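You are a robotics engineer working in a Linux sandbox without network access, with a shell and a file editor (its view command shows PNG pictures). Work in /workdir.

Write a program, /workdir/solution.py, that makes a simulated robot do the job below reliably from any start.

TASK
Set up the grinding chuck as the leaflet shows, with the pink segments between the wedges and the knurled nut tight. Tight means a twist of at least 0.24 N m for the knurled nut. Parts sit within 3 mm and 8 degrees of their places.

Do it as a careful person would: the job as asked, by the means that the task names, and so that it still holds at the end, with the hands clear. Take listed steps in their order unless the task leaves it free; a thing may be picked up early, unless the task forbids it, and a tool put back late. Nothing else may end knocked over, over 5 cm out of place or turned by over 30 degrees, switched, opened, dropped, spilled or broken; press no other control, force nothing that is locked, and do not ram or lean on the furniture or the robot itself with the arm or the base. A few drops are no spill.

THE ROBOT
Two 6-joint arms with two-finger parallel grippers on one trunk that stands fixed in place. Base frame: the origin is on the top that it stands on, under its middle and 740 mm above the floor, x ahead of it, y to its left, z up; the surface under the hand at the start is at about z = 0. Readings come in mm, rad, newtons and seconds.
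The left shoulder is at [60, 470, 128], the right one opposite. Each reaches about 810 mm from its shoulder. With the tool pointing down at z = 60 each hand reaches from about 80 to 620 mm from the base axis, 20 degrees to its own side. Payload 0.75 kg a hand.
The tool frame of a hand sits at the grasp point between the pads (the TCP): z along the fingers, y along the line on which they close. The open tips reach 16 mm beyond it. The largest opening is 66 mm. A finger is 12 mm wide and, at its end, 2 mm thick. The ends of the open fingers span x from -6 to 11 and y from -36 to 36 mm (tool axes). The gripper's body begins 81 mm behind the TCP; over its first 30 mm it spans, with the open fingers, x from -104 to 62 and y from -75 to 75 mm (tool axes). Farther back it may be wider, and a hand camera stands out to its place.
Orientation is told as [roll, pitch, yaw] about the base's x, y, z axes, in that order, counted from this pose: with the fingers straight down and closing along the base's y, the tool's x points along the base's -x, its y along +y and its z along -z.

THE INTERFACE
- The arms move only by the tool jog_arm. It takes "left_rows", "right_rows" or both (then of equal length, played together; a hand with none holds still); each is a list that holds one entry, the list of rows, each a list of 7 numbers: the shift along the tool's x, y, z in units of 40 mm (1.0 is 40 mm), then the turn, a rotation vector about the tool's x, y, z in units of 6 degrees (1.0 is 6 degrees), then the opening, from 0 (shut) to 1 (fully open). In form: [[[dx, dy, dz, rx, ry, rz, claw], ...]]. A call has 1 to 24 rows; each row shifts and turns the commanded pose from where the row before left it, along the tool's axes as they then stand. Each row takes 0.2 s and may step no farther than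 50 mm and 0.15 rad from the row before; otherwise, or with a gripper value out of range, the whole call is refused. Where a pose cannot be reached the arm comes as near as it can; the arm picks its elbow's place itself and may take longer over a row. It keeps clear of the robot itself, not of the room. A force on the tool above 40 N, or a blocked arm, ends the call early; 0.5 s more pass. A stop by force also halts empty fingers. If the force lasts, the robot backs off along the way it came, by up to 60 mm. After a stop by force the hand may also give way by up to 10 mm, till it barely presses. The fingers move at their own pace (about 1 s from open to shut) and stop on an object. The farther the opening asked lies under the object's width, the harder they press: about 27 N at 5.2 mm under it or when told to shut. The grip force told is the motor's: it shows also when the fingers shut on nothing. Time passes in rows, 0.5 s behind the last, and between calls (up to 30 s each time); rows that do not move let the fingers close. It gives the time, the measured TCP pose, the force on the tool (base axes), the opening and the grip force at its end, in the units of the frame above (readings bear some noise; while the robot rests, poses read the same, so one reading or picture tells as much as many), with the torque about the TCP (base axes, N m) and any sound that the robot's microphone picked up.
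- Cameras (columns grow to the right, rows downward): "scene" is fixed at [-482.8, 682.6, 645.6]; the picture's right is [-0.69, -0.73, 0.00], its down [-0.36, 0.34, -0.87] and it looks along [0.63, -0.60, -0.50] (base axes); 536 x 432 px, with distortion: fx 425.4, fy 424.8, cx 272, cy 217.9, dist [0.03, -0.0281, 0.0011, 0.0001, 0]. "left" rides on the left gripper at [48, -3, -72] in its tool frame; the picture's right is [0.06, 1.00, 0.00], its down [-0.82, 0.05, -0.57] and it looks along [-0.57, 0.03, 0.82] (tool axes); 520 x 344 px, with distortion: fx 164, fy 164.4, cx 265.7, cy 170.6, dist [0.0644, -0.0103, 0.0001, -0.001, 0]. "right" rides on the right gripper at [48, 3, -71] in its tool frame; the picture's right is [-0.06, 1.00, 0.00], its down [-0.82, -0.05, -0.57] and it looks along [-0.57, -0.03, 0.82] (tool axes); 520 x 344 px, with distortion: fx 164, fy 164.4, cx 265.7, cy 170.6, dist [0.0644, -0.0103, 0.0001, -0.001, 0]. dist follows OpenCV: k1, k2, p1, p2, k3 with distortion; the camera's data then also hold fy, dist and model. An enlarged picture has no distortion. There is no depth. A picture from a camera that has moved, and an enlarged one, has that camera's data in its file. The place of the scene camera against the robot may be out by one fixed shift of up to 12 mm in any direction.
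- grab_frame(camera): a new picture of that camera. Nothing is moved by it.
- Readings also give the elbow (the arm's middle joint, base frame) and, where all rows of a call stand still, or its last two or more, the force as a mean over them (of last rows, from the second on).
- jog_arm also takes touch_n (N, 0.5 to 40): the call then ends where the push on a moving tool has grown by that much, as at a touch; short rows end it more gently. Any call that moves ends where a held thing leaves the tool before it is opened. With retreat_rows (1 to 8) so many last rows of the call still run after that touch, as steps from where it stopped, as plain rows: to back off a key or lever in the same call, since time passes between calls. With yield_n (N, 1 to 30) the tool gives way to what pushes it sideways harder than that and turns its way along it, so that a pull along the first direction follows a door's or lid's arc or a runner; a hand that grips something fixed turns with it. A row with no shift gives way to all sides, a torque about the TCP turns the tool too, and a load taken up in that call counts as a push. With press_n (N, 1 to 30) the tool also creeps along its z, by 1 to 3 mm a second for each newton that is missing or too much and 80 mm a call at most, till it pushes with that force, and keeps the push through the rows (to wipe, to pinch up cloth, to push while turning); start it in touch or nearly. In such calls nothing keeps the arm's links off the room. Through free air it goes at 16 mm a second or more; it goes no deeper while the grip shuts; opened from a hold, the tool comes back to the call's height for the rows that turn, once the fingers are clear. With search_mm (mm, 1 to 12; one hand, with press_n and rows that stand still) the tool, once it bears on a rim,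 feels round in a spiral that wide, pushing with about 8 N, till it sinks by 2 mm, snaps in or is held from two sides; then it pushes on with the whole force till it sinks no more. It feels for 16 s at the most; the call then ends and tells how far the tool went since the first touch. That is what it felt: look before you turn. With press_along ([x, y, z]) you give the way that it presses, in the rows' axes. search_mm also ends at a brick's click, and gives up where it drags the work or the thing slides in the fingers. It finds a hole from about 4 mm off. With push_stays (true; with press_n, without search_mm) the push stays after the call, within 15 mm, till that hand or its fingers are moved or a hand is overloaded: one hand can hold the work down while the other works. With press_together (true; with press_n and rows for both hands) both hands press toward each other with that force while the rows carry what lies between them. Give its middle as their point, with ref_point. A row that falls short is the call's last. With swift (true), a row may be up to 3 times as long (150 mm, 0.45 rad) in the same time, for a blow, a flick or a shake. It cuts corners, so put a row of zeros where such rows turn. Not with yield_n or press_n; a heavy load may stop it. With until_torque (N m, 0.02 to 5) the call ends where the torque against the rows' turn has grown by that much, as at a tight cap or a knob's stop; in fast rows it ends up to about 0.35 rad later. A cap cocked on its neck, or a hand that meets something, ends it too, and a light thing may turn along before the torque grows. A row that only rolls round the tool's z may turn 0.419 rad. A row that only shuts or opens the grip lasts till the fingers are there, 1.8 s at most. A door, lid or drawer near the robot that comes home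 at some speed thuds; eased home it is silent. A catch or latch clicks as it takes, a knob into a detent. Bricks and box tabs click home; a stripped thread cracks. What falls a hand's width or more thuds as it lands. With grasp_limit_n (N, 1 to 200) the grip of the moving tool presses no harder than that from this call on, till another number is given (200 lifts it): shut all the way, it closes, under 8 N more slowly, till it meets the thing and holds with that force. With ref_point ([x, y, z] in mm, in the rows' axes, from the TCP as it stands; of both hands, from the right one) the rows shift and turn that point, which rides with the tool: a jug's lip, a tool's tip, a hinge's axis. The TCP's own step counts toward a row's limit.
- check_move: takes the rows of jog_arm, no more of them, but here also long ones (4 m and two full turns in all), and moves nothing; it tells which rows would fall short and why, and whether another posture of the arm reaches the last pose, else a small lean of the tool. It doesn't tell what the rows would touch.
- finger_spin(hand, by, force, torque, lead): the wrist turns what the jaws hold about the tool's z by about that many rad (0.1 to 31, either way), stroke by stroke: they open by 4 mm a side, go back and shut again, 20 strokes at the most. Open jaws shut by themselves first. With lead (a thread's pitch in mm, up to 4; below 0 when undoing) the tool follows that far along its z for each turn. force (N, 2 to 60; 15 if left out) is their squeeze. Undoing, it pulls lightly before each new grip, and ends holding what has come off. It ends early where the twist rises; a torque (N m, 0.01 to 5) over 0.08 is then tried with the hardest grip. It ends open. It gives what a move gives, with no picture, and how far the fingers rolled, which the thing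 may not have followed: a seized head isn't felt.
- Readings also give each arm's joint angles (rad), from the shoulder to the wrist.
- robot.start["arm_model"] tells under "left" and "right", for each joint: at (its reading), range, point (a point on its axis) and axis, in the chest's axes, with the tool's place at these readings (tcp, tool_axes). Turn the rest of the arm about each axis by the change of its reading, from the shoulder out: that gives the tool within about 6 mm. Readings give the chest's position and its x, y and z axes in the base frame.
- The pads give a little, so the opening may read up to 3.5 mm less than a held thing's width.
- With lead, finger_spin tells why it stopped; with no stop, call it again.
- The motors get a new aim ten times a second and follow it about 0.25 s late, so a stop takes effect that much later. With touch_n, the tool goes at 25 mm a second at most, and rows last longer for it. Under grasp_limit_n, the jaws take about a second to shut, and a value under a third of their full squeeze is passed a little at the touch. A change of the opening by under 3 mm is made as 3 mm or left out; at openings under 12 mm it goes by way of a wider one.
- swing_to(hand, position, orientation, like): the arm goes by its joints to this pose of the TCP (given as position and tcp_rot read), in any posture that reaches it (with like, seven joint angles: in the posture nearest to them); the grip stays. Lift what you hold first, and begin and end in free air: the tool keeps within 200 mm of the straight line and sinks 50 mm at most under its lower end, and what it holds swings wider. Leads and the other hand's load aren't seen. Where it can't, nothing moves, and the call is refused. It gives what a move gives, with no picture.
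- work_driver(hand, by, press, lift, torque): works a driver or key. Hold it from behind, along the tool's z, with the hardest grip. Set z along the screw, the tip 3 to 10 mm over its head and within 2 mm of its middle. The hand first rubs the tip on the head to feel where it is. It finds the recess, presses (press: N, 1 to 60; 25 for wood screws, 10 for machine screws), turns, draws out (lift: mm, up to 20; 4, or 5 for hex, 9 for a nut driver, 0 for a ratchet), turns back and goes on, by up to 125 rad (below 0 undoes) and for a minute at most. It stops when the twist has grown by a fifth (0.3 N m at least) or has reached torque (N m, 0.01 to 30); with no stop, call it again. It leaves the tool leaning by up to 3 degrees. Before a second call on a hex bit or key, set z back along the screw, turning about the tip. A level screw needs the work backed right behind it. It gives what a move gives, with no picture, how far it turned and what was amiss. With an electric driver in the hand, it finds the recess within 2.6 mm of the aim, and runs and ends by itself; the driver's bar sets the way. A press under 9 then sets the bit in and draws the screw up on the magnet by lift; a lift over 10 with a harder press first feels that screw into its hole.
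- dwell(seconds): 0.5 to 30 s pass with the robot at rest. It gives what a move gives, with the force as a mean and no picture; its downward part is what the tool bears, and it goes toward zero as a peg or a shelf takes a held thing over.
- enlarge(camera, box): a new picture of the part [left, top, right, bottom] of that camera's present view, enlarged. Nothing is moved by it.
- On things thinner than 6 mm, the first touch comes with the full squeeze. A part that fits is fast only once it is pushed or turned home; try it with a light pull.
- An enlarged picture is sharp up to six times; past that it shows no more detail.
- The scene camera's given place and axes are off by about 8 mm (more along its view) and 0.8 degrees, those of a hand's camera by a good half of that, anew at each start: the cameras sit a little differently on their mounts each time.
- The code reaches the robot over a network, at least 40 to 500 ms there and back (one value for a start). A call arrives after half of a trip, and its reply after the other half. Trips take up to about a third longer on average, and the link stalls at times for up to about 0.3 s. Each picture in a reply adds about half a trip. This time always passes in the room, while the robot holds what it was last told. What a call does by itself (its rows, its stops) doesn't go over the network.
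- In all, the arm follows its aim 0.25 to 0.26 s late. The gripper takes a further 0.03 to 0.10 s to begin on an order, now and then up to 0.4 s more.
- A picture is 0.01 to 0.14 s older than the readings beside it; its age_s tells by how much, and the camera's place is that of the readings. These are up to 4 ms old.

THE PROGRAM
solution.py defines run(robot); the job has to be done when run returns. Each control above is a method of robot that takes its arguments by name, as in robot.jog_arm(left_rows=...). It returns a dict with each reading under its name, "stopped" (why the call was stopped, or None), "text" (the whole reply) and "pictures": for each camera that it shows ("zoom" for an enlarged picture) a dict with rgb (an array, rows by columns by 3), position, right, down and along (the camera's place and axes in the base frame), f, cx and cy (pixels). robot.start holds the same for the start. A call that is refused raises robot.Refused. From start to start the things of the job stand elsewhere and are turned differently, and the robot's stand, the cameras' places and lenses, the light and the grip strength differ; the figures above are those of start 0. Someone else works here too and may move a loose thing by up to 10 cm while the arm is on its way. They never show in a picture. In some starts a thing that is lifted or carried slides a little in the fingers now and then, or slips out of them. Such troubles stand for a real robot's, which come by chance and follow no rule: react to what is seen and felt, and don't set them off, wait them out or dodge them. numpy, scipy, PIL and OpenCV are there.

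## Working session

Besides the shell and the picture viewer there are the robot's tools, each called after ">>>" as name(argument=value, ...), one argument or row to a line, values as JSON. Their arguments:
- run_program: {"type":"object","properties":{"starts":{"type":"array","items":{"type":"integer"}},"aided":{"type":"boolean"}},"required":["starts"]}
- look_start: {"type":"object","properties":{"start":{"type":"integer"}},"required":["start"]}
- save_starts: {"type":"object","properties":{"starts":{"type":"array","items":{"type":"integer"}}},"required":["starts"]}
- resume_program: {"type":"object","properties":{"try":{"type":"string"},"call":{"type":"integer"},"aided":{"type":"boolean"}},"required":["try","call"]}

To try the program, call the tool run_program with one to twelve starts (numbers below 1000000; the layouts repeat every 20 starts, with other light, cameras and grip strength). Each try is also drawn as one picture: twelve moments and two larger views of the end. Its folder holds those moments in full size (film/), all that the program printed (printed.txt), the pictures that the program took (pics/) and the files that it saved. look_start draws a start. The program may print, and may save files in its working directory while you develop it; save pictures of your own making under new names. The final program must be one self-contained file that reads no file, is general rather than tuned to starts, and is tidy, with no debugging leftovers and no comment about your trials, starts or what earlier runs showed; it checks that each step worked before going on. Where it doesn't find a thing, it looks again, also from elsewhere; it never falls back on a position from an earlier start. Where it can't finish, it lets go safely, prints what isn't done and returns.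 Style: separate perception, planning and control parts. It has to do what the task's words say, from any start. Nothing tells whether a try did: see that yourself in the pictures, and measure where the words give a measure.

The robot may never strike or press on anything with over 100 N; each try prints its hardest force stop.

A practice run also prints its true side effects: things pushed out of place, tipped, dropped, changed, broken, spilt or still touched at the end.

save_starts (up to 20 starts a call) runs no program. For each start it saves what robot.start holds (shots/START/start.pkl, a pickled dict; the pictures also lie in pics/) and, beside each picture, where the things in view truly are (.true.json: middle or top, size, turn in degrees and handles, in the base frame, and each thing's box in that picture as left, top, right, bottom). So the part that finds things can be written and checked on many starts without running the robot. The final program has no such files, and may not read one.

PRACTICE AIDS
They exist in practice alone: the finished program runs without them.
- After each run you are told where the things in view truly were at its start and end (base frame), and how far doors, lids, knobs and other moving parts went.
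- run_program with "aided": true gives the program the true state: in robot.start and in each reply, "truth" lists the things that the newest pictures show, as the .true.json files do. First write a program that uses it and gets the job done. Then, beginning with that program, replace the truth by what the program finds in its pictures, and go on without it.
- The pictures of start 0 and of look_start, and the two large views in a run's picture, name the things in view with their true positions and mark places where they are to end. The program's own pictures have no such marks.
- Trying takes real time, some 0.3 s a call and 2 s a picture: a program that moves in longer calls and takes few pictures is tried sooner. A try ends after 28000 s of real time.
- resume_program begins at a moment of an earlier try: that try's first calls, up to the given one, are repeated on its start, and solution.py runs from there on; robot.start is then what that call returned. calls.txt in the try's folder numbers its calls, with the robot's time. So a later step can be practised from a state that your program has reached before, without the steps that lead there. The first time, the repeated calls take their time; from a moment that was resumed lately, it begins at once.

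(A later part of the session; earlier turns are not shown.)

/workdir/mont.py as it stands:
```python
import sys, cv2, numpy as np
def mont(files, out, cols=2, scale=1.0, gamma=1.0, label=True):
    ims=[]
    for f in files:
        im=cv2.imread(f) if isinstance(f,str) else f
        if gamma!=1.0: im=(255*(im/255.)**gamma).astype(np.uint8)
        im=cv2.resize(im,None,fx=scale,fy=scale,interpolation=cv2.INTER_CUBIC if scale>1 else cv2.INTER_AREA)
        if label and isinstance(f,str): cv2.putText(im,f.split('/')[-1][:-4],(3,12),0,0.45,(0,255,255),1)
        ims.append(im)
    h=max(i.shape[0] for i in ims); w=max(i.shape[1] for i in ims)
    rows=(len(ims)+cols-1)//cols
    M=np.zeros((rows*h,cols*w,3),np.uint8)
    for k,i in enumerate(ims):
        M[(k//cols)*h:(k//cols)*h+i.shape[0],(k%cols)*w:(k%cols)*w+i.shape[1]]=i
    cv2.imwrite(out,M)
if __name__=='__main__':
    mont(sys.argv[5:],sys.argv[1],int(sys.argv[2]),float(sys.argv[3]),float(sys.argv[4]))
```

```bash
cd /workdir; head -c 2500 runs/003_start0/printed.txt; ls runs/003_start0 runs/003_start0/pics; cat runs/003_start0/calls.txt | head -30; python3 mont.py v/a.png 2 1.5 0.7 $(ls runs/003_start0/pics/*.png | grep -v 000_)
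```

```text
['Refused', '__class__', '__delattr__', '__dict__', '__dir__', '__doc__', '__eq__', '__firstlineno__', '__format__', '__ge__', '__getattr__', '__getattribute__', '__getstate__', '__gt__', '__hash__', '__init__', '__init_subclass__', '__le__', '__lt__', '__module__', '__ne__', '__new__', '__reduce__', '__reduce_ex__', '__repr__', '__setattr__', '__sizeof__', '__static_attributes__', '__str__', '__subclasshook__', '__weakref__', '_answer', '_n', 'start']
cmd [ 200. -300.  200.] [0, 0, 30] got [200.8, -301.8, 204.5] [-0.4 -0.4 29.7] [0.4, 0.0, 6.0] None [] 2.2 0.67
time_s: 2.2
left_position: [322.8, 479.1, 261.9]
left_tcp_rot: [0.002, 0.009, 0.002]
left_contact_force: [-1.2, -0.6, -2.3]
left_moment: [0.06, -0.14, 0.02]
left_finger_gap: 65.9
left_grasp_force: 0.0
left_joint angles: [-0.035, -0.307, 0.0, 1.778, -0.002, 1.679, -0.033]
left_elbow: [26.1, 468.9, 432.1]
right_position: [200.8, -301.8, 204.5]
right_tcp_rot: [-0.007, -0.007, 0.518]
right_contact_force: [0.4, 0.0, 6.0]
right_moment: [-0.33, 0.16, 0.06]
right_finger_gap: 65.9
right_grasp_force: 0.1
right_joint angles: [0.881, -0.464, 0.0, 2.096, -0.009, 1.506, 0.363]
right_elbow: [9.0, -532.0, 423.1]
right joints allow a turn about the tool's z of: [2.618, -3.316]
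chest position: [-0.1, 0.1, 128.0]
chest axes: [[1.0, 0.0, 0.0], [0.0, 1.0, 0.0], [0.0, 0.0, 1.0]]
cmd [ 150. -200.  150.] [0, 0, 60] got [150.5, -206.1, 147.7] [-0.9  0.6 59.6] [-3.0, -10.9, -3.2] None [] 3.7 0.5
cmd [ 150. -200.  150.] [0, 0, 60] got [150.9, -205.4, 147.3] [-0.8  0.6 59.9] [-3.1, -11.8, -3.3] None [] 4.5 0.27
cmd [ 150. -199.  150.] [0, 0, 60] got [151.0, -203.9, 147.4] [-0.8  0.6 60. ] [-2.7, -11.3, -3.3] None [] 5.3 0.29
cmd [ 150. -198.  150.] [0, 0, 60] got [151.2, -202.7, 147.5] [-0.8  0.5 60.1] [-3.1, -11.5, -3.8] None [] 6.0 0.52
cmd [ 150. -197.  150.] [0, 0, 60] got [151.2, -201.2, 147.5] [-0.8  0.5 60.1] [-3.2, -11.9, -3.7] None [] 6.8 0.25
cmd [ 150. -196.  150.] [0, 0, 60] got [151.2, -200.9, 147.6] [-0.8  0.5 60.1] [-3.3, -10.8, -4.2] None [] 7.6 0.27
cmd [ 150. -195.  150.] [0, 0, 60] got [151.5, -198.9, 148.0] [-0.8  0.5 60.2] [-2.8, -11.6, -3.5] None [] 8.4 0.26
cmd [ 150. -194.  150.] [0, 0, 60] got [151.5, -198.3, 148.0] [-0.8  0.4 60.2] [-2.6, -11.9, -4.7] None [] 9.2 0.27
cmd [ 150. -195.  150.] [0, 0, 60] got [151.3, -198.0, 148.1] [-0.8  0.4 60.2] [-0.5, -4.9, -0.9] None [] 9.9 0.27
cmd [ 150. -196.  150.] [0, 0, 60] got [151.3, -197.9, 148.2] [-0.8  0.4 60.2] [-0.9, -4.5, -1.8] None [] 10.7 0.26
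cmd [runs/003_start0:
calls.txt
film
film.png
log.pkl
pics
printed.txt
solution.py

runs/003_start0/pics:
000_left.json
000_left.png
000_right.json
000_right.png
000_scene.json
000_scene.png
017_right.json
017_right.png
019_right.json
019_right.png
020_zoom.json
020_zoom.png
023_right.json
023_right.png
024_zoom.json
024_zoom.png
025_zoom.json
025_zoom.png
1 2.2 s jog_arm
2 3.7 s jog_arm
3 4.5 s jog_arm
4 5.3 s jog_arm
5 6.0 s jog_arm
6 6.8 s jog_arm
7 7.6 s jog_arm
8 8.4 s jog_arm
9 9.2 s jog_arm
10 9.9 s jog_arm
11 10.7 s jog_arm
12 11.5 s jog_arm
13 12.2 s jog_arm
14 13.8 s dwell
15 13.9 s grab_frame
16 15.5 s jog_arm
17 15.6 s grab_frame
18 15.7 s enlarge
19 16.9 s jog_arm
20 16.9 s grab_frame
21 17.0 s enlarge
22 17.1 s enlarge
```

View /workdir/v/a.png

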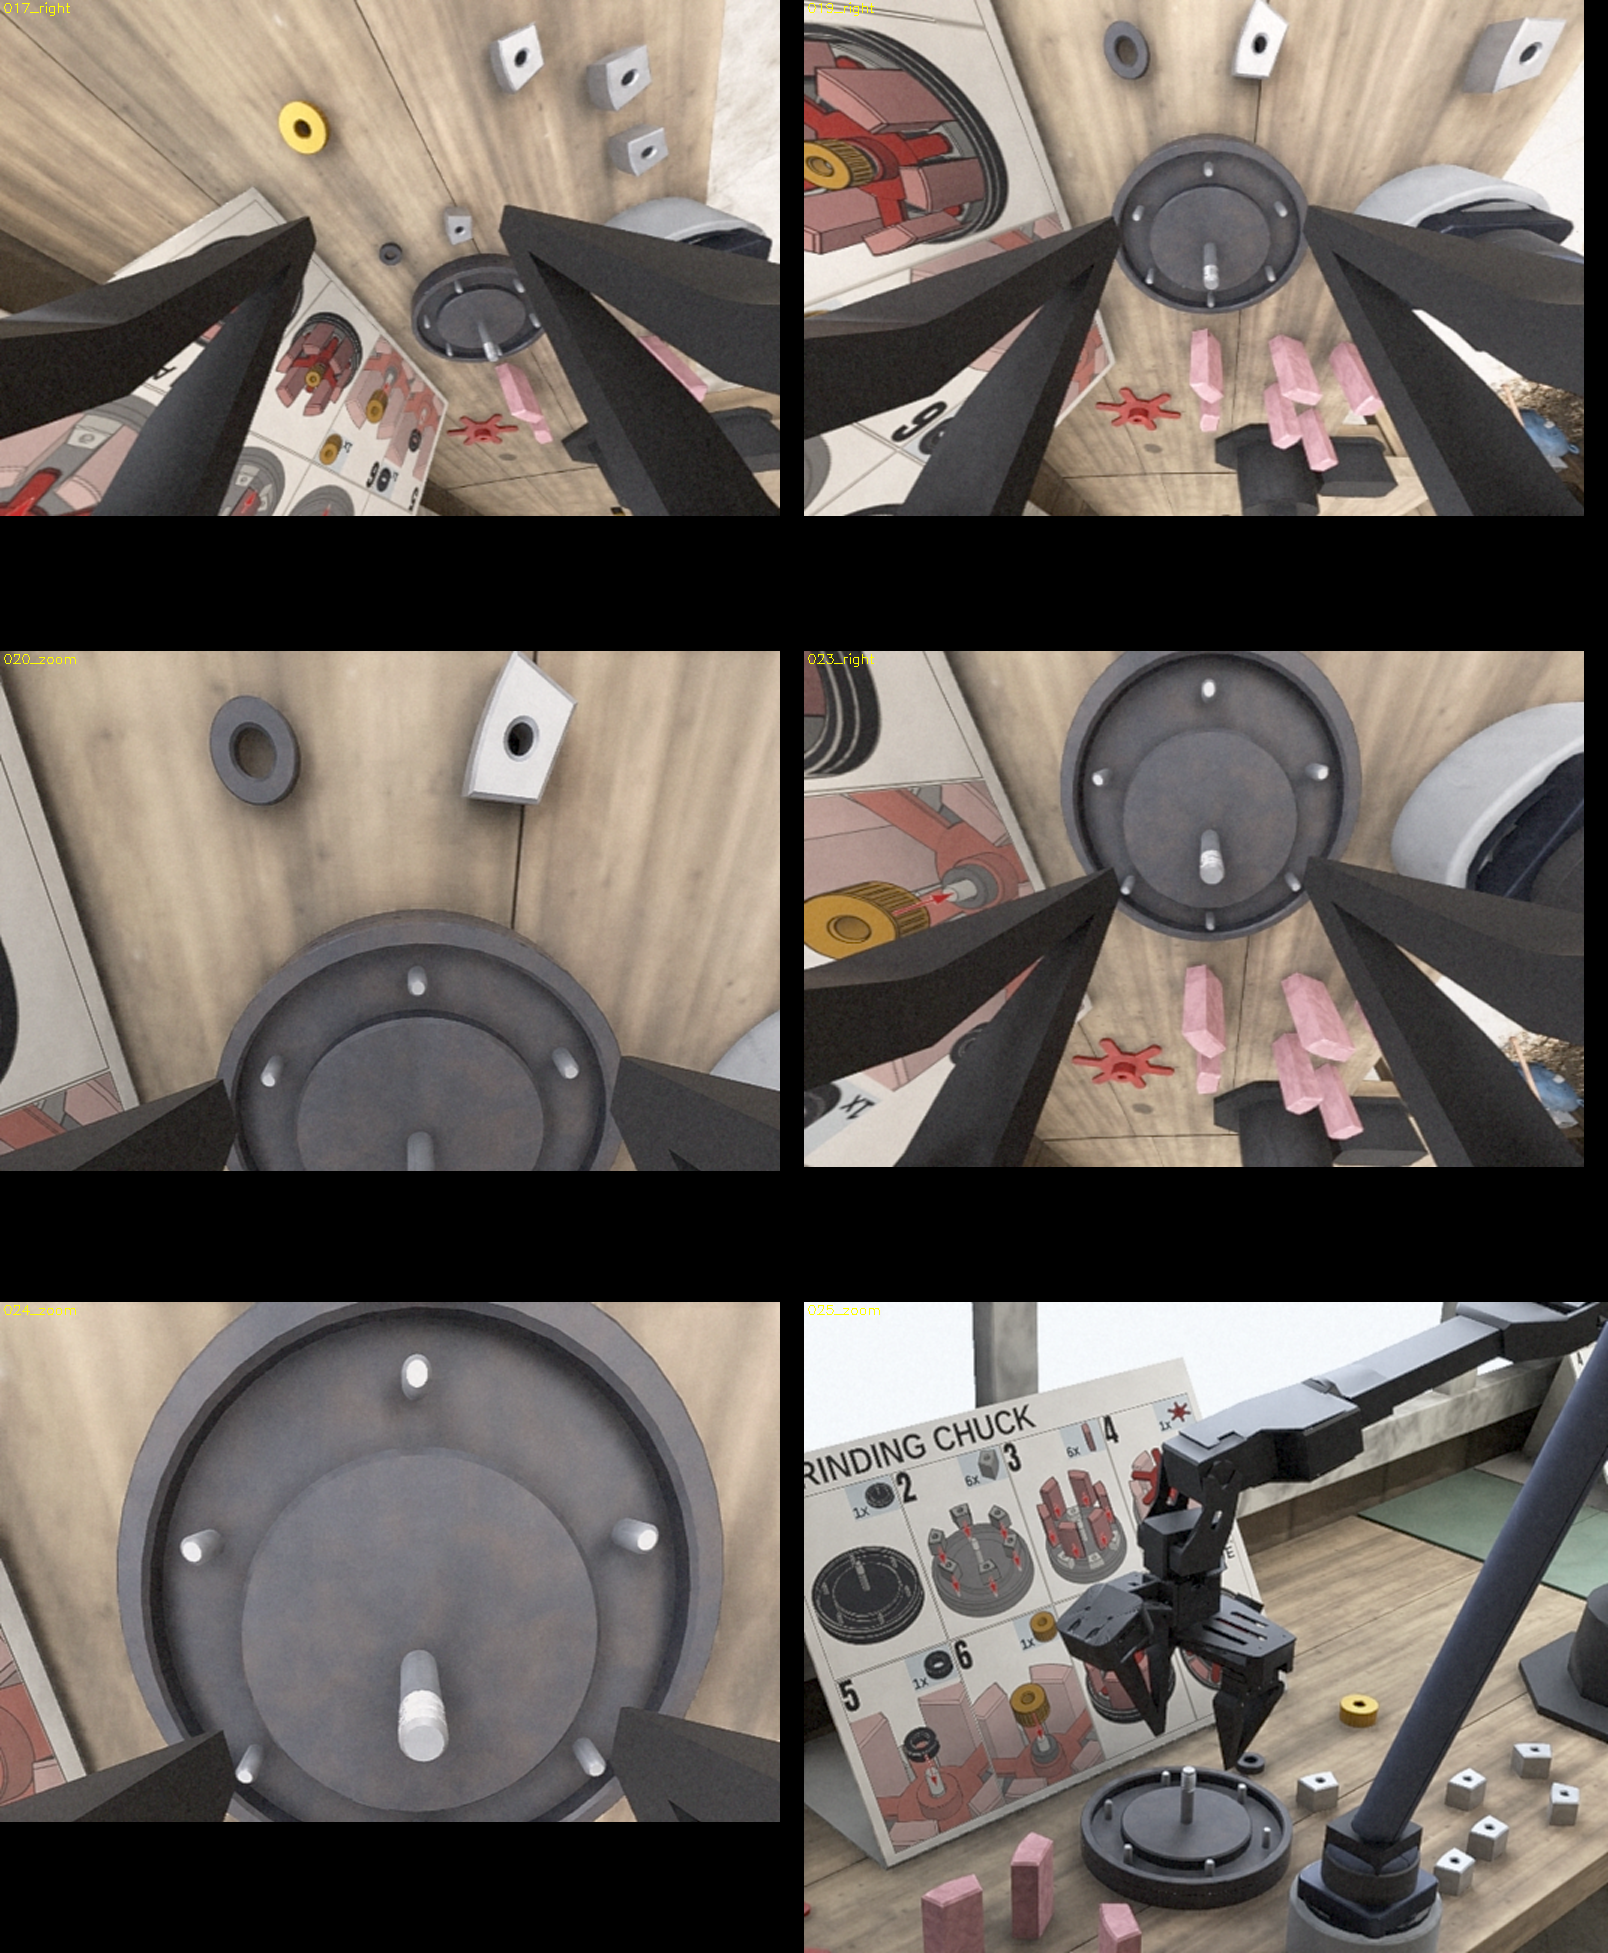

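```bash
mkdir -p /workdir/dev; cd /workdir; cat > dev/base.py <<'EOF'
import numpy as np, cv2, pickle
from scipy.spatial.transform import Rotation as Rot
R0=np.diag([-1.,1,-1])
J6=[0,1,3,4,5,6]
def pose(p,R=None):
    T=np.eye(4); T[:3,3]=p
    if R is not None: T[:3,:3]=R
    return T
def rot(rpy): return Rot.from_euler('xyz',rpy).as_matrix()@R0
def down(p,yaw,roll=0,pitch=0): return pose(p,Rot.from_euler('z',yaw,degrees=True).as_matrix()@rot(np.radians([roll,pitch,0])))
def expm(v): return cv2.Rodrigues(np.asarray(v,float))[0]
def logm(R): return Rot.from_matrix(R).as_rotvec()
def inv(T):
    return pose(-T[:3,:3].T@T[:3,3],T[:3,:3].T)
def ortho(R):
    u,_,vt=np.linalg.svd(R); return u@vt
class Kin:
    def __init__(s,start,side):
        m=start['arm_model'][side]; c=np.array([0,0,128.])
        s.q0=np.array(m['at'])[J6]; s.pts=np.array(m['point'])[J6]+c
        s.ax=np.array(m['axis'])[J6]; s.ax/=np.linalg.norm(s.ax,axis=1)[:,None]
        s.T0=pose(np.array(m['tcp'])+c,ortho(np.array(m['tool_axes']).T)); s.range=np.array(m['range'])[J6]
    def chain(s,q):
        T=np.eye(4); P=[];A=[]
        for p,a,d in zip(s.pts,s.ax,q-s.q0):
            P.append(T[:3,:3]@p+T[:3,3]); A.append(T[:3,:3]@a)
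            R=expm(a*d); T=T@pose(p-R@p,R)
        return T@s.T0,np.array(P),np.array(A)
    def fk(s,q): return s.chain(q)[0]
    def jac(s,q):
        T,P,A=s.chain(q); return T,np.vstack([np.cross(A,T[:3,3]-P).T,A.T])
    def ik(s,T,q):
        q=np.array(q,float)
        for _ in range(30):
            C,J=s.jac(q); e=np.r_[T[:3,3]-C[:3,3],logm(T[:3,:3]@C[:3,:3].T)]
            d=np.linalg.solve(J,e); d*=min(1,0.4/max(np.abs(d).max(),1e-9)); q+=d
            if np.abs(d).max()<1e-7: break
        return q
def read_pose(r,side): return pose(r[side+'_position'],rot(r[side+'_tcp_rot']))
def read_q(r,side): return np.array(r[side+'_joint angles'])[J6]
def cam_pose(pic): return pose(pic['position'],ortho(np.array([pic['right'],pic['down'],pic['along']]).T))
class Arm:
    def __init__(s,robot,side,log):
        s.r=robot; s.side=side; s.kin=Kin(robot.start,side); s.cmd=read_pose(robot.start,side); s.g=1.0; s.log=log; s.last=robot.start
    def rows(s,T,step=30,ang=0.14):
        d=T[:3,3]-s.cmd[:3,3]; rv=logm(s.cmd[:3,:3].T@T[:3,:3])
        n=max(1,int(np.ceil(max(np.linalg.norm(d)/step,np.linalg.norm(rv)/ang))))
        out=[]; R=s.cmd[:3,:3]
        for i in range(n):
            out.append([float(x) for x in list(R.T@d/n/40)+list(np.degrees(rv/n)/6)+[s.g]])
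            R=R@expm(rv/n)
        s.cmd=T.copy()
        return out
    def send(s,rows,**k):
        while rows:
            r=s.r.jog_arm(**{s.side+'_rows':[rows[:24]]},**k); rows=rows[24:]
            if r['stopped']: print('STOPPED',r['text']); break
        s.last=r
        s.log.append(dict(kind='move',side=s.side,cmd=s.cmd.copy(),r=r))
        return r
    def go(s,T,hold=0,step=30,**k):
        return s.send(s.rows(T,step)+[[0.]*6+[s.g]]*hold,**k)
    def shoot(s,boxes=(),full=True,tag=None):
        pics=[]
        if full: r=s.r.grab_frame(camera=s.side); pics.append(r['pictures'][s.side])
        for b in boxes: r=s.r.enlarge(camera=s.side,box=[int(x) for x in b]); pics.append(r['pictures']['zoom'])
        s.log.append(dict(kind='pics',side=s.side,pics=pics,r=s.last,cmd=s.cmd.copy(),tag=tag,truth=r.get('truth')))
        return pics
EOF
cat > solution.py <<'EOF'
import sys; sys.path.insert(0,'/workdir/dev')
from base import *
def run(robot):
    LOG=[dict(kind='start',r=robot.start)]
    rng=np.random.default_rng(0)
    arms={s:Arm(robot,s,LOG) for s in ('left','right')}
    for side,sg in (('left',1),('right',-1)):
        a=arms[side]; a.go(down([230,sg*330,230],-sg*30))
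    for side,sg in (('right',-1),('left',1)):
        a=arms[side]
        a.go(down([165,sg*120,170],-sg*80))
        for yaw in [80,50,20,-10,-40,-70,-40,0,40,80,110,140,170,200,230,190,150,110,80]:
            for rep in range(2):
                p=np.array([165+rng.uniform(-20,30),rng.uniform(-50,50),rng.uniform(105,150)])
                a.go(down(p,-sg*yaw,rng.uniform(-6,6)*rep,rng.uniform(-6,6)*rep),hold=2)
                a.shoot([[130,0,390,172],[130,130,390,302]],tag='cal')
        T=down([165,0,120],-sg*80); a.go(T,hold=2)
        q=a.kin.ik(T,read_q(a.last,side))
        for j in range(6):
            LOG.append(dict(kind='joint',j=j))
            for k in [1,2,3,4,5,6,5,4,3,2,1,0,-1,-2,-3,-4,-5,-6,-5,-4,-3,-2,-1,0]:
                d=np.zeros(6); d[j]=k*(0.004 if j<3 else 0.008)
                a.go(a.kin.fk(q+d))
                if k in(6,-6,0): a.shoot([[130,0,390,172],[130,130,390,302]],tag='joint')
        a.go(down([165,sg*120,170],-sg*80))
        a.go(down([230,sg*330,230],-sg*30))
    pickle.dump(LOG,open('log.pkl','wb'))
EOF
```

```text
(no output)
```

>>> run_program(
  starts=[0,3],
  aided=true,
)

```text
start 0: the program ran to its end; ended at 407 s after 746 calls; force stops 0; side effects: none; picture: runs/004_start0/film.png
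truly, at the start (base frame, mm): steel wedge middle [3.0, -108.0, 11.0], turned 8.0 degrees; grinding segment middle [169.0, 212.0, 32.0], turned -5.0 degrees; steel wedge middle [0.0, -244.0, 11.0], turned 33.0 degrees; grinding segment middle [171.0, 145.0, 32.0], turned 30.0 degrees; steel wedge middle [62.0, -207.0, 11.0], turned 2.0 degrees; grinding segment middle [14.0, 334.0, 32.0], turned -24.0 degrees; steel wedge middle [138.0, -119.0, 11.0], turned -20.0 degrees; grinding segment middle [75.0, 155.0, 32.0], turned 63.0 degrees; steel wedge middle [12.0, -163.0, 11.0], turned 6.0 degrees; grinding segment middle [6.0, 172.0, 32.0], turned -8.0 degrees; steel wedge middle [52.0, -283.0, 11.0], turned -43.0 degrees; grinding segment middle [75.0, 259.0, 32.0], turned 155.0 degrees; star clamp middle [279.0, 314.0, 8.0], turned -19.0 degrees; thick washer middle [210.0, -120.0, 4.0], turned 77.0 degrees; knurled nut middle [201.0, -247.0, 8.0], turned -118.0 degrees
truly, at the end (base frame, mm): steel wedge middle [3.0, -108.0, 11.0], turned 8.0 degrees; grinding segment middle [169.0, 212.0, 32.0], turned -5.0 degrees; steel wedge middle [0.0, -244.0, 11.0], turned 33.0 degrees; grinding segment middle [171.0, 145.0, 32.0], turned 30.0 degrees; steel wedge middle [62.0, -207.0, 11.0], turned 2.0 degrees; grinding segment middle [14.0, 334.0, 32.0], turned -24.0 degrees; steel wedge middle [138.0, -119.0, 11.0], turned -20.0 degrees; grinding segment middle [75.0, 155.0, 32.0], turned 63.0 degrees; steel wedge middle [12.0, -163.0, 11.0], turned 6.0 degrees; grinding segment middle [6.0, 172.0, 32.0], turned -8.0 degrees; steel wedge middle [52.0, -283.0, 11.0], turned -43.0 degrees; grinding segment middle [75.0, 259.0, 32.0], turned 155.0 degrees; star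 clamp middle [279.0, 314.0, 8.0], turned -19.0 degrees; thick washer middle [210.0, -120.0, 4.0], turned 77.0 degrees; knurled nut middle [201.0, -247.0, 8.0], turned -118.0 degrees; leaflet middle [375.0, -31.0, 133.0], turned -92.0 degrees

start 3: the program ran to its end; ended at 713 s after 746 calls; force stops 0; side effects: none; picture: runs/004_start3/film.png
truly, at the start (base frame, mm): steel wedge middle [55.0, -144.0, 11.0], turned -160.0 degrees; grinding segment middle [170.0, 174.0, 32.0], turned 32.0 degrees; steel wedge middle [75.0, -236.0, 11.0], turned 115.0 degrees; grinding segment middle [9.0, 208.0, 32.0], turned 23.0 degrees; steel wedge middle [21.0, -283.0, 11.0], turned 5.0 degrees; grinding segment middle [134.0, 349.0, 32.0], turned -32.0 degrees; steel wedge middle [139.0, -169.0, 11.0], turned 35.0 degrees; grinding segment middle [18.0, 104.0, 32.0], turned -41.0 degrees; steel wedge middle [198.0, -276.0, 11.0], turned -1.0 degrees; grinding segment middle [104.0, 181.0, 32.0], turned -8.0 degrees; steel wedge middle [200.0, -325.0, 11.0], turned 2.0 degrees; grinding segment middle [-11.0, 282.0, 32.0], turned -20.0 degrees; star clamp middle [309.0, 345.0, 8.0], turned 99.0 degrees; thick washer middle [-12.0, -88.0, 4.0], turned 11.0 degrees; knurled nut middle [222.0, -189.0, 8.0], turned -87.0 degrees; leaflet middle [372.0, 2.0, 133.0], turned -90.0 degrees
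truly, at the end (base frame, mm): steel wedge middle [55.0, -144.0, 11.0], turned -160.0 degrees; grinding segment middle [170.0, 174.0, 32.0], turned 32.0 degrees; steel wedge middle [75.0, -236.0, 11.0], turned 115.0 degrees; grinding segment middle [9.0, 208.0, 32.0], turned 23.0 degrees; steel wedge middle [21.0, -283.0, 11.0], turned 5.0 degrees; grinding segment middle [134.0, 349.0, 32.0], turned -32.0 degrees; steel wedge middle [139.0, -169.0, 11.0], turned 35.0 degrees; grinding segment middle [18.0, 104.0, 32.0], turned -41.0 degrees; steel wedge middle [198.0, -276.0, 11.0], turned -1.0 degrees; grinding segment middle [104.0, 181.0, 32.0], turned -8.0 degrees; steel wedge middle [200.0, -325.0, 11.0], turned 2.0 degrees; grinding segment middle [-11.0, 282.0, 32.0], turned -20.0 degrees; star clamp middle [309.0, 345.0, 8.0], turned 99.0 degrees; thick washer middle [-12.0, -88.0, 4.0], turned 11.0 degrees; knurled nut middle [222.0, -189.0, 8.0], turned -87.0 degrees; leaflet middle [372.0, 2.0, 133.0], turned -90.0 degrees
```

```bash
cd /workdir; df -h . | tail -1; du -sh runs/*; cat runs/004_start*/printed.txt | head; cat > dev/an1.py <<'EOF'
import sys; sys.path.insert(0,'/workdir/dev')
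from base import *
np.set_printoptions(precision=1,suppress=True,linewidth=200)
L=pickle.load(open(sys.argv[1],'rb'))
st=L[0]['r']; K={s:Kin(st,s) for s in('left','right')}
prev=None
n=0
for e in L[1:]:
    if e['kind']=='joint': print('joint',e['j']); n+=1
    if e['kind']=='move' and e['side']=='right':
        s=e['side']; r=e['r']; q=read_q(r,s); T=read_pose(r,s)
        F=K[s].fk(q); qr=K[s].ik(T,q); qc=K[s].ik(e['cmd'],q)
        if prev is None: prev=qr
        if n==0: print('dq',(qr-prev)*1000,'lag',(qc-qr)*1000,'fkerr',F[:3,3]-T[:3,3],(qr-q)*1000)
        else: print(((qr-prev)*1000)[n-1].round(1),((qc-qr)*1000)[n-1].round(1),end=' | ')
        prev=qr
        if n==6 and abs(e['cmd'][2,3]-170)<1: break
EOF
python3 dev/an1.py runs/004_start0/log.pkl
```

```text
/dev/vda        252G  2.0G   80G   3% /
6.6M	runs/002_start0
9.4M	runs/003_start0
308M	runs/004_start0
293M	runs/004_start3
dq [0. 0. 0. 0. 0. 0.] lag [ 1.  -3.6  5.   6.6 -4.5 -5.5] fkerr [-0.2  0.2  0.1] [ 0.1  0.4 -0.1 -1.4  0.3  1.2]
dq [ 591.7  483.3 -254.2   -4.7 -216.3 -278. ] lag [ -0.3   9.8 -28.9  11.    3.2  -9.6] fkerr [ 0.1 -0.   0.1] [ 0.8 -0.4  0.7 -1.1 -1.   0.2]
dq [  34.5  369.7 -306.4    1.2  -60.9   27.9] lag [  1.    2.  -20.1   9.8  -0.2  -1.8] fkerr [0.2 0.3 0.7] [0.3 1.3 0.3 0.1 1.1 0. ]
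dq [  -6.8  189.7 -414.9   -1.1  307.3   -9.5] lag [ -2.3   3.6 -23.5  11.7  11.1  -1.9] fkerr [0.1 0.4 0.2] [ 0.5 -1.   2.5 -1.  -0.6  1.6]
dq [ -24.5 -253.4  426.7    1.4 -235.8  497.2] lag [ -3.  -40.1   5.5   9.9  -3.4  -1.3] fkerr [0.1 0.  0.6] [-0.1  0.6  1.2  0.4 -1.4 -0.2]
dq [ 121.5  263.  -414.6  -43.6  136.8  123. ] lag [  0.4  -4.9 -11.7   9.3   0.6   3. ] fkerr [-0.6 -0.3  0.4] [-0.6  1.6 -1.4 -1.3 -0.6 -0.2]
dq [ -30.6 -248.6  420.6   44.8 -154.1  489.8] lag [ -0.4 -41.3   8.3   9.2  -8.4   2.8] fkerr [-0.  -0.1  0.5] [-0.2  1.   0.2  0.5 -0.7  1.6]
dq [ -13.1  297.  -571.5   39.6  229.8  -12.4] lag [ -5.7  -3.3 -13.4  17.    4.   -0.3] fkerr [ 0.3 -0.1 -0.1] [ 0.6  1.  -2.3  0.1  2.  -0.8]
dq [ -39.1 -166.2  451.8  -40.8 -241.3  484.9] lag [ -5.6 -41.3   6.   10.5  -6.1  -3.6] fkerr [ 0.4  0.2 -0.2] [ 0.5 -1.2  1.5  0.3 -0.2  1.2]
dq [ 48.5 -73.2   6.4 -27.2 -24.4  58.8] lag [  0.6 -35.7  -5.1   9.7  -1.   -3.8] fkerr [ 0.2  0.1 -0.4] [-0.  -1.4  0.9  1.1 -0.6 -1. ]
dq [-39.7   0.8  -1.9  21.2  56.1 471.4] lag [ -5.9 -11.1  -1.2  16.4   6.8  -1.7] fkerr [ 0.1 -0.4 -0.5] [ 0.3 -0.6 -0.9  0.3 -0.6  0.4]
dq [-80.1  12.3 -25.9  97.1  70.5 -90.2] lag [-6.  -2.7 -8.2 16.2  5.3 -7. ] fkerr [-0.  -0.  -0.4] [ 0.2 -0.3 -0.8 -0.6  0.9  1.1]
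dq [ 47.6  -7.2  16.3 -90.8 -30.8 584.7] lag [ -0.3 -41.9   5.7   9.9  -4.8   0.5] fkerr [-0.6  0.3 -0.4] [-1.3 -0.5 -0.5 -0.4  1.   0.8]
dq [  75.5   92.4 -172.3   -2.8  157.6   77.9] lag [  1.1  -1.2 -19.6  12.3  11.5   2.2] fkerr [-0.4  0.3  0.6] [-0.8 -0.1  2.1 -0.2 -1.4  0.8]
dq [ -32.9  -99.3  302.6   -1.7 -276.5 -555.7] lag [ -4.7 -40.    3.5  14.7  -8.8  -7.2] fkerr [ 0.5 -0.2  0.4] [ 0.3  1.6 -1.3  2.1  1.2 -1.9]
dq [  -0.4   -1.  -151.4  -56.1  187.4    1.8] lag [ -6.  -10.2 -17.7   9.3  10.   -3.8] fkerr [0.  0.2 0.7] [-0.   0.6  1.3 -0.1 -0.4 -0.1]
dq [   9.   234.6 -333.6   55.7   32.3 -685.8] lag [ -1.8  -2.9 -14.   15.1   3.9  -9.5] fkerr [-0.1 -0.1 -0.2] [ 0.  -0.7  0.8 -0.4 -1.1  2. ]
dq [   1.6 -175.4  263.4   12.1 -152.    -4.1] lag [ -2.1 -44.1   4.7  15.9  -3.3  -6.5] fkerr [-0.3  0.  -0.3] [-0.4 -0.1 -0.8 -0.3  0.9  0.9]
dq [ -32.4   16.5   -7.5   -6.2   57.4 -728.3] lag [ -3.3 -11.8   1.    9.   -4.2  -7.6] fkerr [0.2 0.2 0.9] [0.2 1.4 0.6 0.5 0.3 0.6]
dq [  21.6  141.4 -296.4  -34.5  235.8   12.7] lag [  2.1   2.3 -22.9   7.5  11.5   2.2] fkerr [0.1 0.2 0.5] [-0.2 -0.2  2.2  1.  -0.9 -0.7]
dq [ -14.    60.4   15.5   28.5 -165.5 -703.4] lag [-3.8 -6.3  5.  14.5 -4.7 -7.9] fkerr [0.2 0.2 0.1] [-0.2 -0.8  1.7  1.5 -0.5 -1. ]
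dq [ -75.  -239.9  323.9   66.7   20.   -84.5] lag [ -7.3 -39.3   0.   18.2   8.5  -4.3] fkerr [-0.1 -0.2 -0.4] [-0.2 -0.7 -0.4  0.2 -0.5  0.5]
dq [  80.7  -43.    84.7  -62.4 -107.9 -428.7] lag [ -1.6 -42.6   9.7   9.8 -11.  -10.4] fkerr [-0.3  0.3  0.2] [-0.6  0.3  0.3 -0.2  0.6  0.8]
dq [  47.3   21.9  -89.9 -106.6   28.4   45.5] lag [  0.5   1.9 -20.1   8.2   6.6   3. ] fkerr [0.  0.5 0. ] [-0.2 -0.8  1.4  0.2  1.  -0.7]
dq [ -70.2  -85.9  197.6  100.5  -80.4 -596.5] lag [ -4.7 -38.1   4.9  15.6  -2.7  -8.9] fkerr [0.  0.2 0.2] [-0.4 -0.7  2.   0.7 -1.4 -0.2]
dq [   6.2  329.1 -473.2  113.2  146.7   -8.5] lag [ 1.  -7.2 -8.1 15.1  3.1  1. ] fkerr [ 0.6 -0.1  0.5] [ 0.8 -1.6  4.7  0.9 -4.7  0.3]
dq [  43.3 -206.2  255.2 -111.1  -46.2 -462.9] lag [ -4.4 -41.6   1.5  13.4  -1.5 -11.3] fkerr [ 0.4  0.  -0.3] [ 0.1 -1.8  1.9  1.8 -1.9 -0.6]
dq [   9.8   86.5  -76.5   41.6 -108.8   -1.2] lag [ -3.5  -4.2 -10.6  19.6  -5.1  -5.8] fkerr [-0.1  0.5  0. ] [-0.  -1.4  2.5 -0.6 -0.7  0.1]
dq [ -26.2  -26.3    5.7  -39.7  117.4 -539.2] lag [ -6.8 -43.1   1.2  11.6   1.8 -13.3] fkerr [-0.1  0.3  0. ] [-0.3 -0.6  1.2 -0.3 -0.2 -0. ]
dq [  36.9  154.3 -282.7  -26.3  199.7   28.2] lag [-4.8 -7.3 -9.7 11.1  1.8 -5.8] fkerr [-0.2  0.4  0.1] [-0.4 -2.3  4.5 -0.6 -2.5 -0.8]
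dq [ -33.2 -138.8  248.6   21.  -173.5 -556.8] lag [ -5.3 -45.5   8.1  17.2 -10.5  -3.3] fkerr [-0.4  0.1  0.4] [-0.7  0.9  0.1 -0.5 -0.   0.4]
dq [ -62.  -228.   353.1   -7.9 -204.   -58.3] lag [ -6.1 -40.3   7.3  13.8  -6.6  -5.6] fkerr [-0.6  0.2 -0. ] [-1.6 -0.2  0.2  0.6 -0.   0. ]
dq [103.2 104.2 -84.5   8.8  24.  800.8] lag [ -0.7  -3.6 -11.   15.8   2.2  -1.7] fkerr [-0.6  0.2  0.1] [-1.5 -0.9  1.7  0.4 -2.1  0.9]
dq [ -59.7  353.1 -607.4   53.6  359.1  -60.6] lag [ -5.2  -4.5 -11.3  15.1   6.1  -5.4] fkerr [ 0.4 -0.1  0.1] [ 0.9 -1.8  3.4 -0.1 -3.   0.2]
dq [  26.4 -298.1  503.1  -48.  -284.   724.8] lag [ -3.3 -36.6  -5.   10.3   3.8  -3.6] fkerr [-0.   0.3  0.8] [ 0.3  0.1  2.5 -1.1 -2.  -0. ]
dq [ -5.1  -8.8 -27.4  15.  119.3  -8.2] lag [ -7.3 -40.  -12.7  16.2   8.9  -6.2] fkerr [0.8 0.2 0. ] [ 1.2 -0.6  1.1  1.   0.3 -1.2]
dq [  31.3  205.2 -323.8  -16.3   11.9  728.5] lag [-2.8 -7.1 -9.  11.9  2.2  0.8] fkerr [0.3 0.3 0.2] [ 0.5 -0.4  1.3 -0.3  0.2  0.3]
dq [-71.5  -3.  -25.9  38.3 156.7 -63.6] lag [ -6.4 -43.7  -6.6  16.4   2.4  -5.3] fkerr [-0.5  0.2 -0.1] [-1.  -0.3  0.4 -0.  -0.   0.7]
dq [ -11.1 -215.9  462.5  -36.  -345.   503.9] lag [ -6.3 -43.6   9.7   9.9  -9.3  -1.9] fkerr [-0.1 -0.3 -0.4] [-0.1 -0.2 -1.1  0.  -0.1  1.5]
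dq [  69.8   -2.8 -110.7   10.2  129.3   74.5] lag [ -1.5 -28.8 -15.8  12.1   2.4  -3. ] fkerr [-0.1 -0.1 -0.7] [-0.3 -1.  -0.8  0.2  0.2  1.1]
dq [-10.5  18.7   0.3 -10.6 -73.5 -10.7] lag [-5.2  0.2 -5.4 10.3  0.6 -5.2] fkerr [ 0.1  0.1 -0.2] [ 0.3 -1.3  1.6 -0.4 -1.3 -0.7]
joint 0
1.3 -2.5 | 4.9 -3.4 | 2.7 -2.0 | 2.8 -0.8 | 2.1 1.1 | 6.5 -1.4 | 1.1 -6.4 | -4.0 -6.4 | -3.1 -7.3 | -3.6 -7.7 | -2.2 -9.5 | -5.2 -8.3 | -5.0 -7.3 | -3.0 -8.3 | -3.5 -8.8 | -5.0 -7.8 | -4.9 -6.9 | -5.5 -5.4 | -0.0 -1.4 | 3.7 -1.0 | 3.7 -0.8 | 5.0 -1.8 | 3.3 -1.1 | 6.3 -3.4 | joint 1
-0.6 -8.7 | 0.1 -4.8 | 4.6 -5.4 | 2.7 -4.1 | 1.8 -2.0 | 11.2 -9.2 | 0.6 -13.8 | -0.8 -17.0 | 0.3 -21.2 | 0.4 -25.6 | 0.4 -30.0 | -0.8 -33.3 | 0.2 -37.4 | 0.2 -41.6 | -1.3 -44.3 | 0.1 -48.4 | -4.5 -47.9 | -4.8 -47.2 | -0.7 -42.5 | 0.4 -38.9 | -0.4 -34.5 | 0.4 -30.9 | -0.1 -26.7 | 0.0 -22.7 | joint 2
2.0 2.5 | -0.2 6.7 | 5.2 5.5 | 0.8 8.7 | 1.8 10.8 | 9.1 5.7 | 2.7 -1.0 | -0.2 -4.8 | -6.2 -2.6 | 0.4 -7.0 | -5.6 -5.3 | -3.4 -5.9 | -1.8 -8.1 | -7.1 -5.0 | -2.6 -6.4 | -3.0 -7.4 | -3.1 -8.3 | -3.7 -8.6 | -3.2 -1.4 | 2.0 0.7 | 0.7 3.9 | 4.6 3.3 | 3.2 4.1 | 5.4 2.7 | joint 3
3.0 15.8 | 5.1 18.7 | 8.1 18.6 | 5.1 21.5 | 13.2 16.3 | 6.1 18.2 | -2.2 12.4 | -5.1 9.4 | -9.2 10.6 | -7.1 9.7 | -7.1 8.8 | -5.1 6.0 | -11.3 9.2 | -7.1 8.3 | -7.1 7.4 | -12.3 11.7 | -5.0 8.8 | -7.1 7.9 | -0.0 15.9 | 5.1 18.8 | 12.2 14.5 | 6.1 16.5 | 5.2 19.3 | 12.3 15.0 | joint 4
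6.4 2.9 | 7.8 3.2 | 7.0 4.1 | 10.8 1.3 | -1.0 10.2 | 18.0 0.3 | 2.2 -9.9 | -11.9 -6.1 | -7.9 -6.2 | -7.8 -6.4 | -3.8 -10.7 | -9.6 -9.0 | -9.9 -7.2 | -5.8 -9.4 | -2.2 -15.1 | -16.7 -6.4 | 0.8 -15.2 | -10.9 -12.3 | -1.6 -2.7 | -0.5 5.8 | 6.0 7.8 | 13.1 2.7 | 10.2 0.5 | 8.1 0.3 | joint 5
6.5 -5.2 | 0.0 2.8 | 10.6 0.2 | 10.5 -2.3 | 3.1 2.6 | 10.0 0.7 | -1.6 -5.7 | -8.0 -5.7 | -4.7 -9.0 | -4.9 -12.0 | -12.4 -7.7 | -6.7 -8.9 | -6.1 -10.8 | -8.6 -10.2 | -5.1 -13.0 | -11.0 -10.0 | -7.0 -11.0 | -9.3 -9.7 | -0.2 -1.5 | 6.4 0.1 | 4.7 3.4 | 6.8 4.6 | 14.3 -1.6 | 3.1 3.2 | -63.8 -4.5 | 
```

```bash
cd /workdir; python3 - <<'EOF'
import sys; sys.path.insert(0,'/workdir/dev')
from base import *
from mont import mont
np.set_printoptions(precision=4,suppress=True,linewidth=200)
L=pickle.load(open('runs/004_start3/log.pkl','rb'))
P=[e for e in L if e['kind']=='pics']
print(len(P))
for e in P[:3]: print([(p['f'],p['cx'],p['cy'],p['rgb'].shape,p['position'],p['along']) for p in e['pics']], e['r']['right_position'])
n=0
for e in L:
    if e['kind']=='joint': n+=1
    if n==1 and e['kind']=='move': print(read_q(e['r'],'right'),e['r']['right_position'],e['r']['right_contact_force'],e['r']['time_s'])
mont([P[i]['pics'][k]['rgb'][...,::-1] for i,k in [(0,1),(0,2),(21,1),(21,2)]],'v/a.png',2,1.7,0.7)
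EOF
```

```text
124
[(164.0, 265.7, 170.6, (344, 520, 3), array([166. , -72.3, 183.6]), array([ 0.1354,  0.5592, -0.8179])), (339.4, 270.1, 339.1, (347, 520, 3), array([165.8, -72.1, 183.7]), array([ 0.1355,  0.5597, -0.8176])), (340.2, 270.2, 83.7, (347, 520, 3), array([165.8, -71.9, 183.7]), array([ 0.1356,  0.56  , -0.8173]))] [177.4, -26.9, 111.1]
[(164.0, 265.7, 170.6, (344, 520, 3), array([179.5, -31. , 218.7]), array([ 0.1204,  0.4952, -0.8604])), (339.4, 270.1, 339.1, (347, 520, 3), array([179.5, -30.9, 218.7]), array([ 0.1205,  0.4954, -0.8602])), (340.2, 270.2, 83.7, (347, 520, 3), array([179.6, -30.9, 218.8]), array([ 0.1206,  0.4956, -0.8601]))] [189.6, 8.7, 142.1]
[(164.0, 265.7, 170.6, (344, 520, 3), array([152.9, -83.1, 209.4]), array([ 0.3905,  0.4061, -0.8262])), (339.4, 270.1, 339.1, (347, 520, 3), array([152.9, -83.2, 209.4]), array([ 0.3905,  0.4061, -0.8261])), (340.2, 270.2, 83.7, (347, 520, 3), array([152.9, -83.3, 209.4]), array([ 0.3906,  0.4061, -0.8261]))] [185.6, -49.9, 136.1]
[ 1.356  0.443  1.285 -0.005  1.403 -0.038] [163.6, -0.4, 127.0] [-2.3, -12.2, -0.1] 153.4
[ 1.356  0.443  1.285 -0.003  1.403 -0.04 ] [162.9, -0.2, 127.0] [-1.4, -10.4, 0.2] 154.5
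[ 1.365  0.443  1.285 -0.009  1.401 -0.04 ] [159.7, 0.9, 126.8] [-0.8, -4.0, 1.9] 155.6
[ 1.365  0.443  1.285 -0.005  1.401 -0.044] [159.3, 1.1, 126.7] [-0.9, -8.3, 1.0] 156.8
[ 1.37   0.443  1.285 -0.003  1.401 -0.042] [156.9, 1.5, 126.7] [0.2, -7.6, 1.3] 157.9
[ 1.374  0.445  1.285 -0.003  1.401 -0.042] [155.5, 1.7, 126.3] [-0.9, -5.2, 1.6] 158.9
[ 1.374  0.445  1.285 -0.003  1.401 -0.044] [155.1, 1.8, 126.0] [-1.6, -6.3, 0.4] 161.8
[ 1.37   0.445  1.285 -0.003  1.401 -0.047] [156.5, 1.7, 126.1] [-3.8, -10.2, -0.3] 162.9
[ 1.37   0.445  1.285 -0.01   1.401 -0.044] [158.1, 1.3, 125.7] [-0.1, -0.3, 3.4] 164.0
[ 1.365  0.447  1.285 -0.009  1.401 -0.044] [159.7, 1.0, 125.6] [-3.6, -16.7, -4.2] 165.1
[ 1.361  0.447  1.283 -0.009  1.403 -0.044] [162.3, 0.4, 125.7] [-3.2, -10.5, -0.8] 166.2
[ 1.356  0.447  1.283 -0.007  1.403 -0.044] [163.4, 0.4, 125.5] [-2.3, -9.2, -1.2] 167.3
[ 1.353  0.447  1.283 -0.007  1.403 -0.044] [165.6, -0.2, 125.5] [-1.9, -7.7, -1.4] 170.2
[ 1.349  0.447  1.283 -0.007  1.4   -0.042] [167.1, 0.2, 125.7] [1.6, 9.1, 6.3] 171.3
[ 1.346  0.449  1.283 -0.007  1.4   -0.042] [169.0, -0.4, 125.1] [0.9, 7.1, 5.8] 172.3
[ 1.342  0.449  1.285 -0.007  1.398 -0.044] [170.6, -0.8, 124.8] [0.9, 9.0, 5.9] 173.5
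[ 1.337  0.449  1.285 -0.003  1.4   -0.044] [172.5, -1.7, 124.5] [-3.3, -10.3, -2.9] 174.6
[ 1.332  0.449  1.285 -0.003  1.401 -0.044] [174.6, -2.3, 124.6] [-2.6, -4.3, -0.2] 175.7
[ 1.332  0.449  1.283 -0.003  1.401 -0.045] [175.1, -2.2, 124.7] [-2.2, -9.8, -2.5] 178.6
[ 1.333  0.449  1.283 -0.003  1.401 -0.045] [173.7, -1.9, 124.7] [-0.3, -6.1, -1.5] 179.7
[ 1.339  0.449  1.283 -0.003  1.401 -0.044] [171.2, -1.4, 124.5] [0.5, 2.3, 2.7] 180.8
[ 1.342  0.449  1.283 -0.003  1.401 -0.044] [169.9, -1.1, 124.2] [-0.3, -2.7, 2.0] 181.9
[ 1.346  0.45   1.283 -0.003  1.4   -0.044] [167.9, -0.7, 124.1] [1.4, 6.8, 4.0] 183.1
[ 1.349  0.45   1.285 -0.003  1.4   -0.044] [166.7, -0.2, 123.8] [1.6, 5.3, 4.4] 184.2
```

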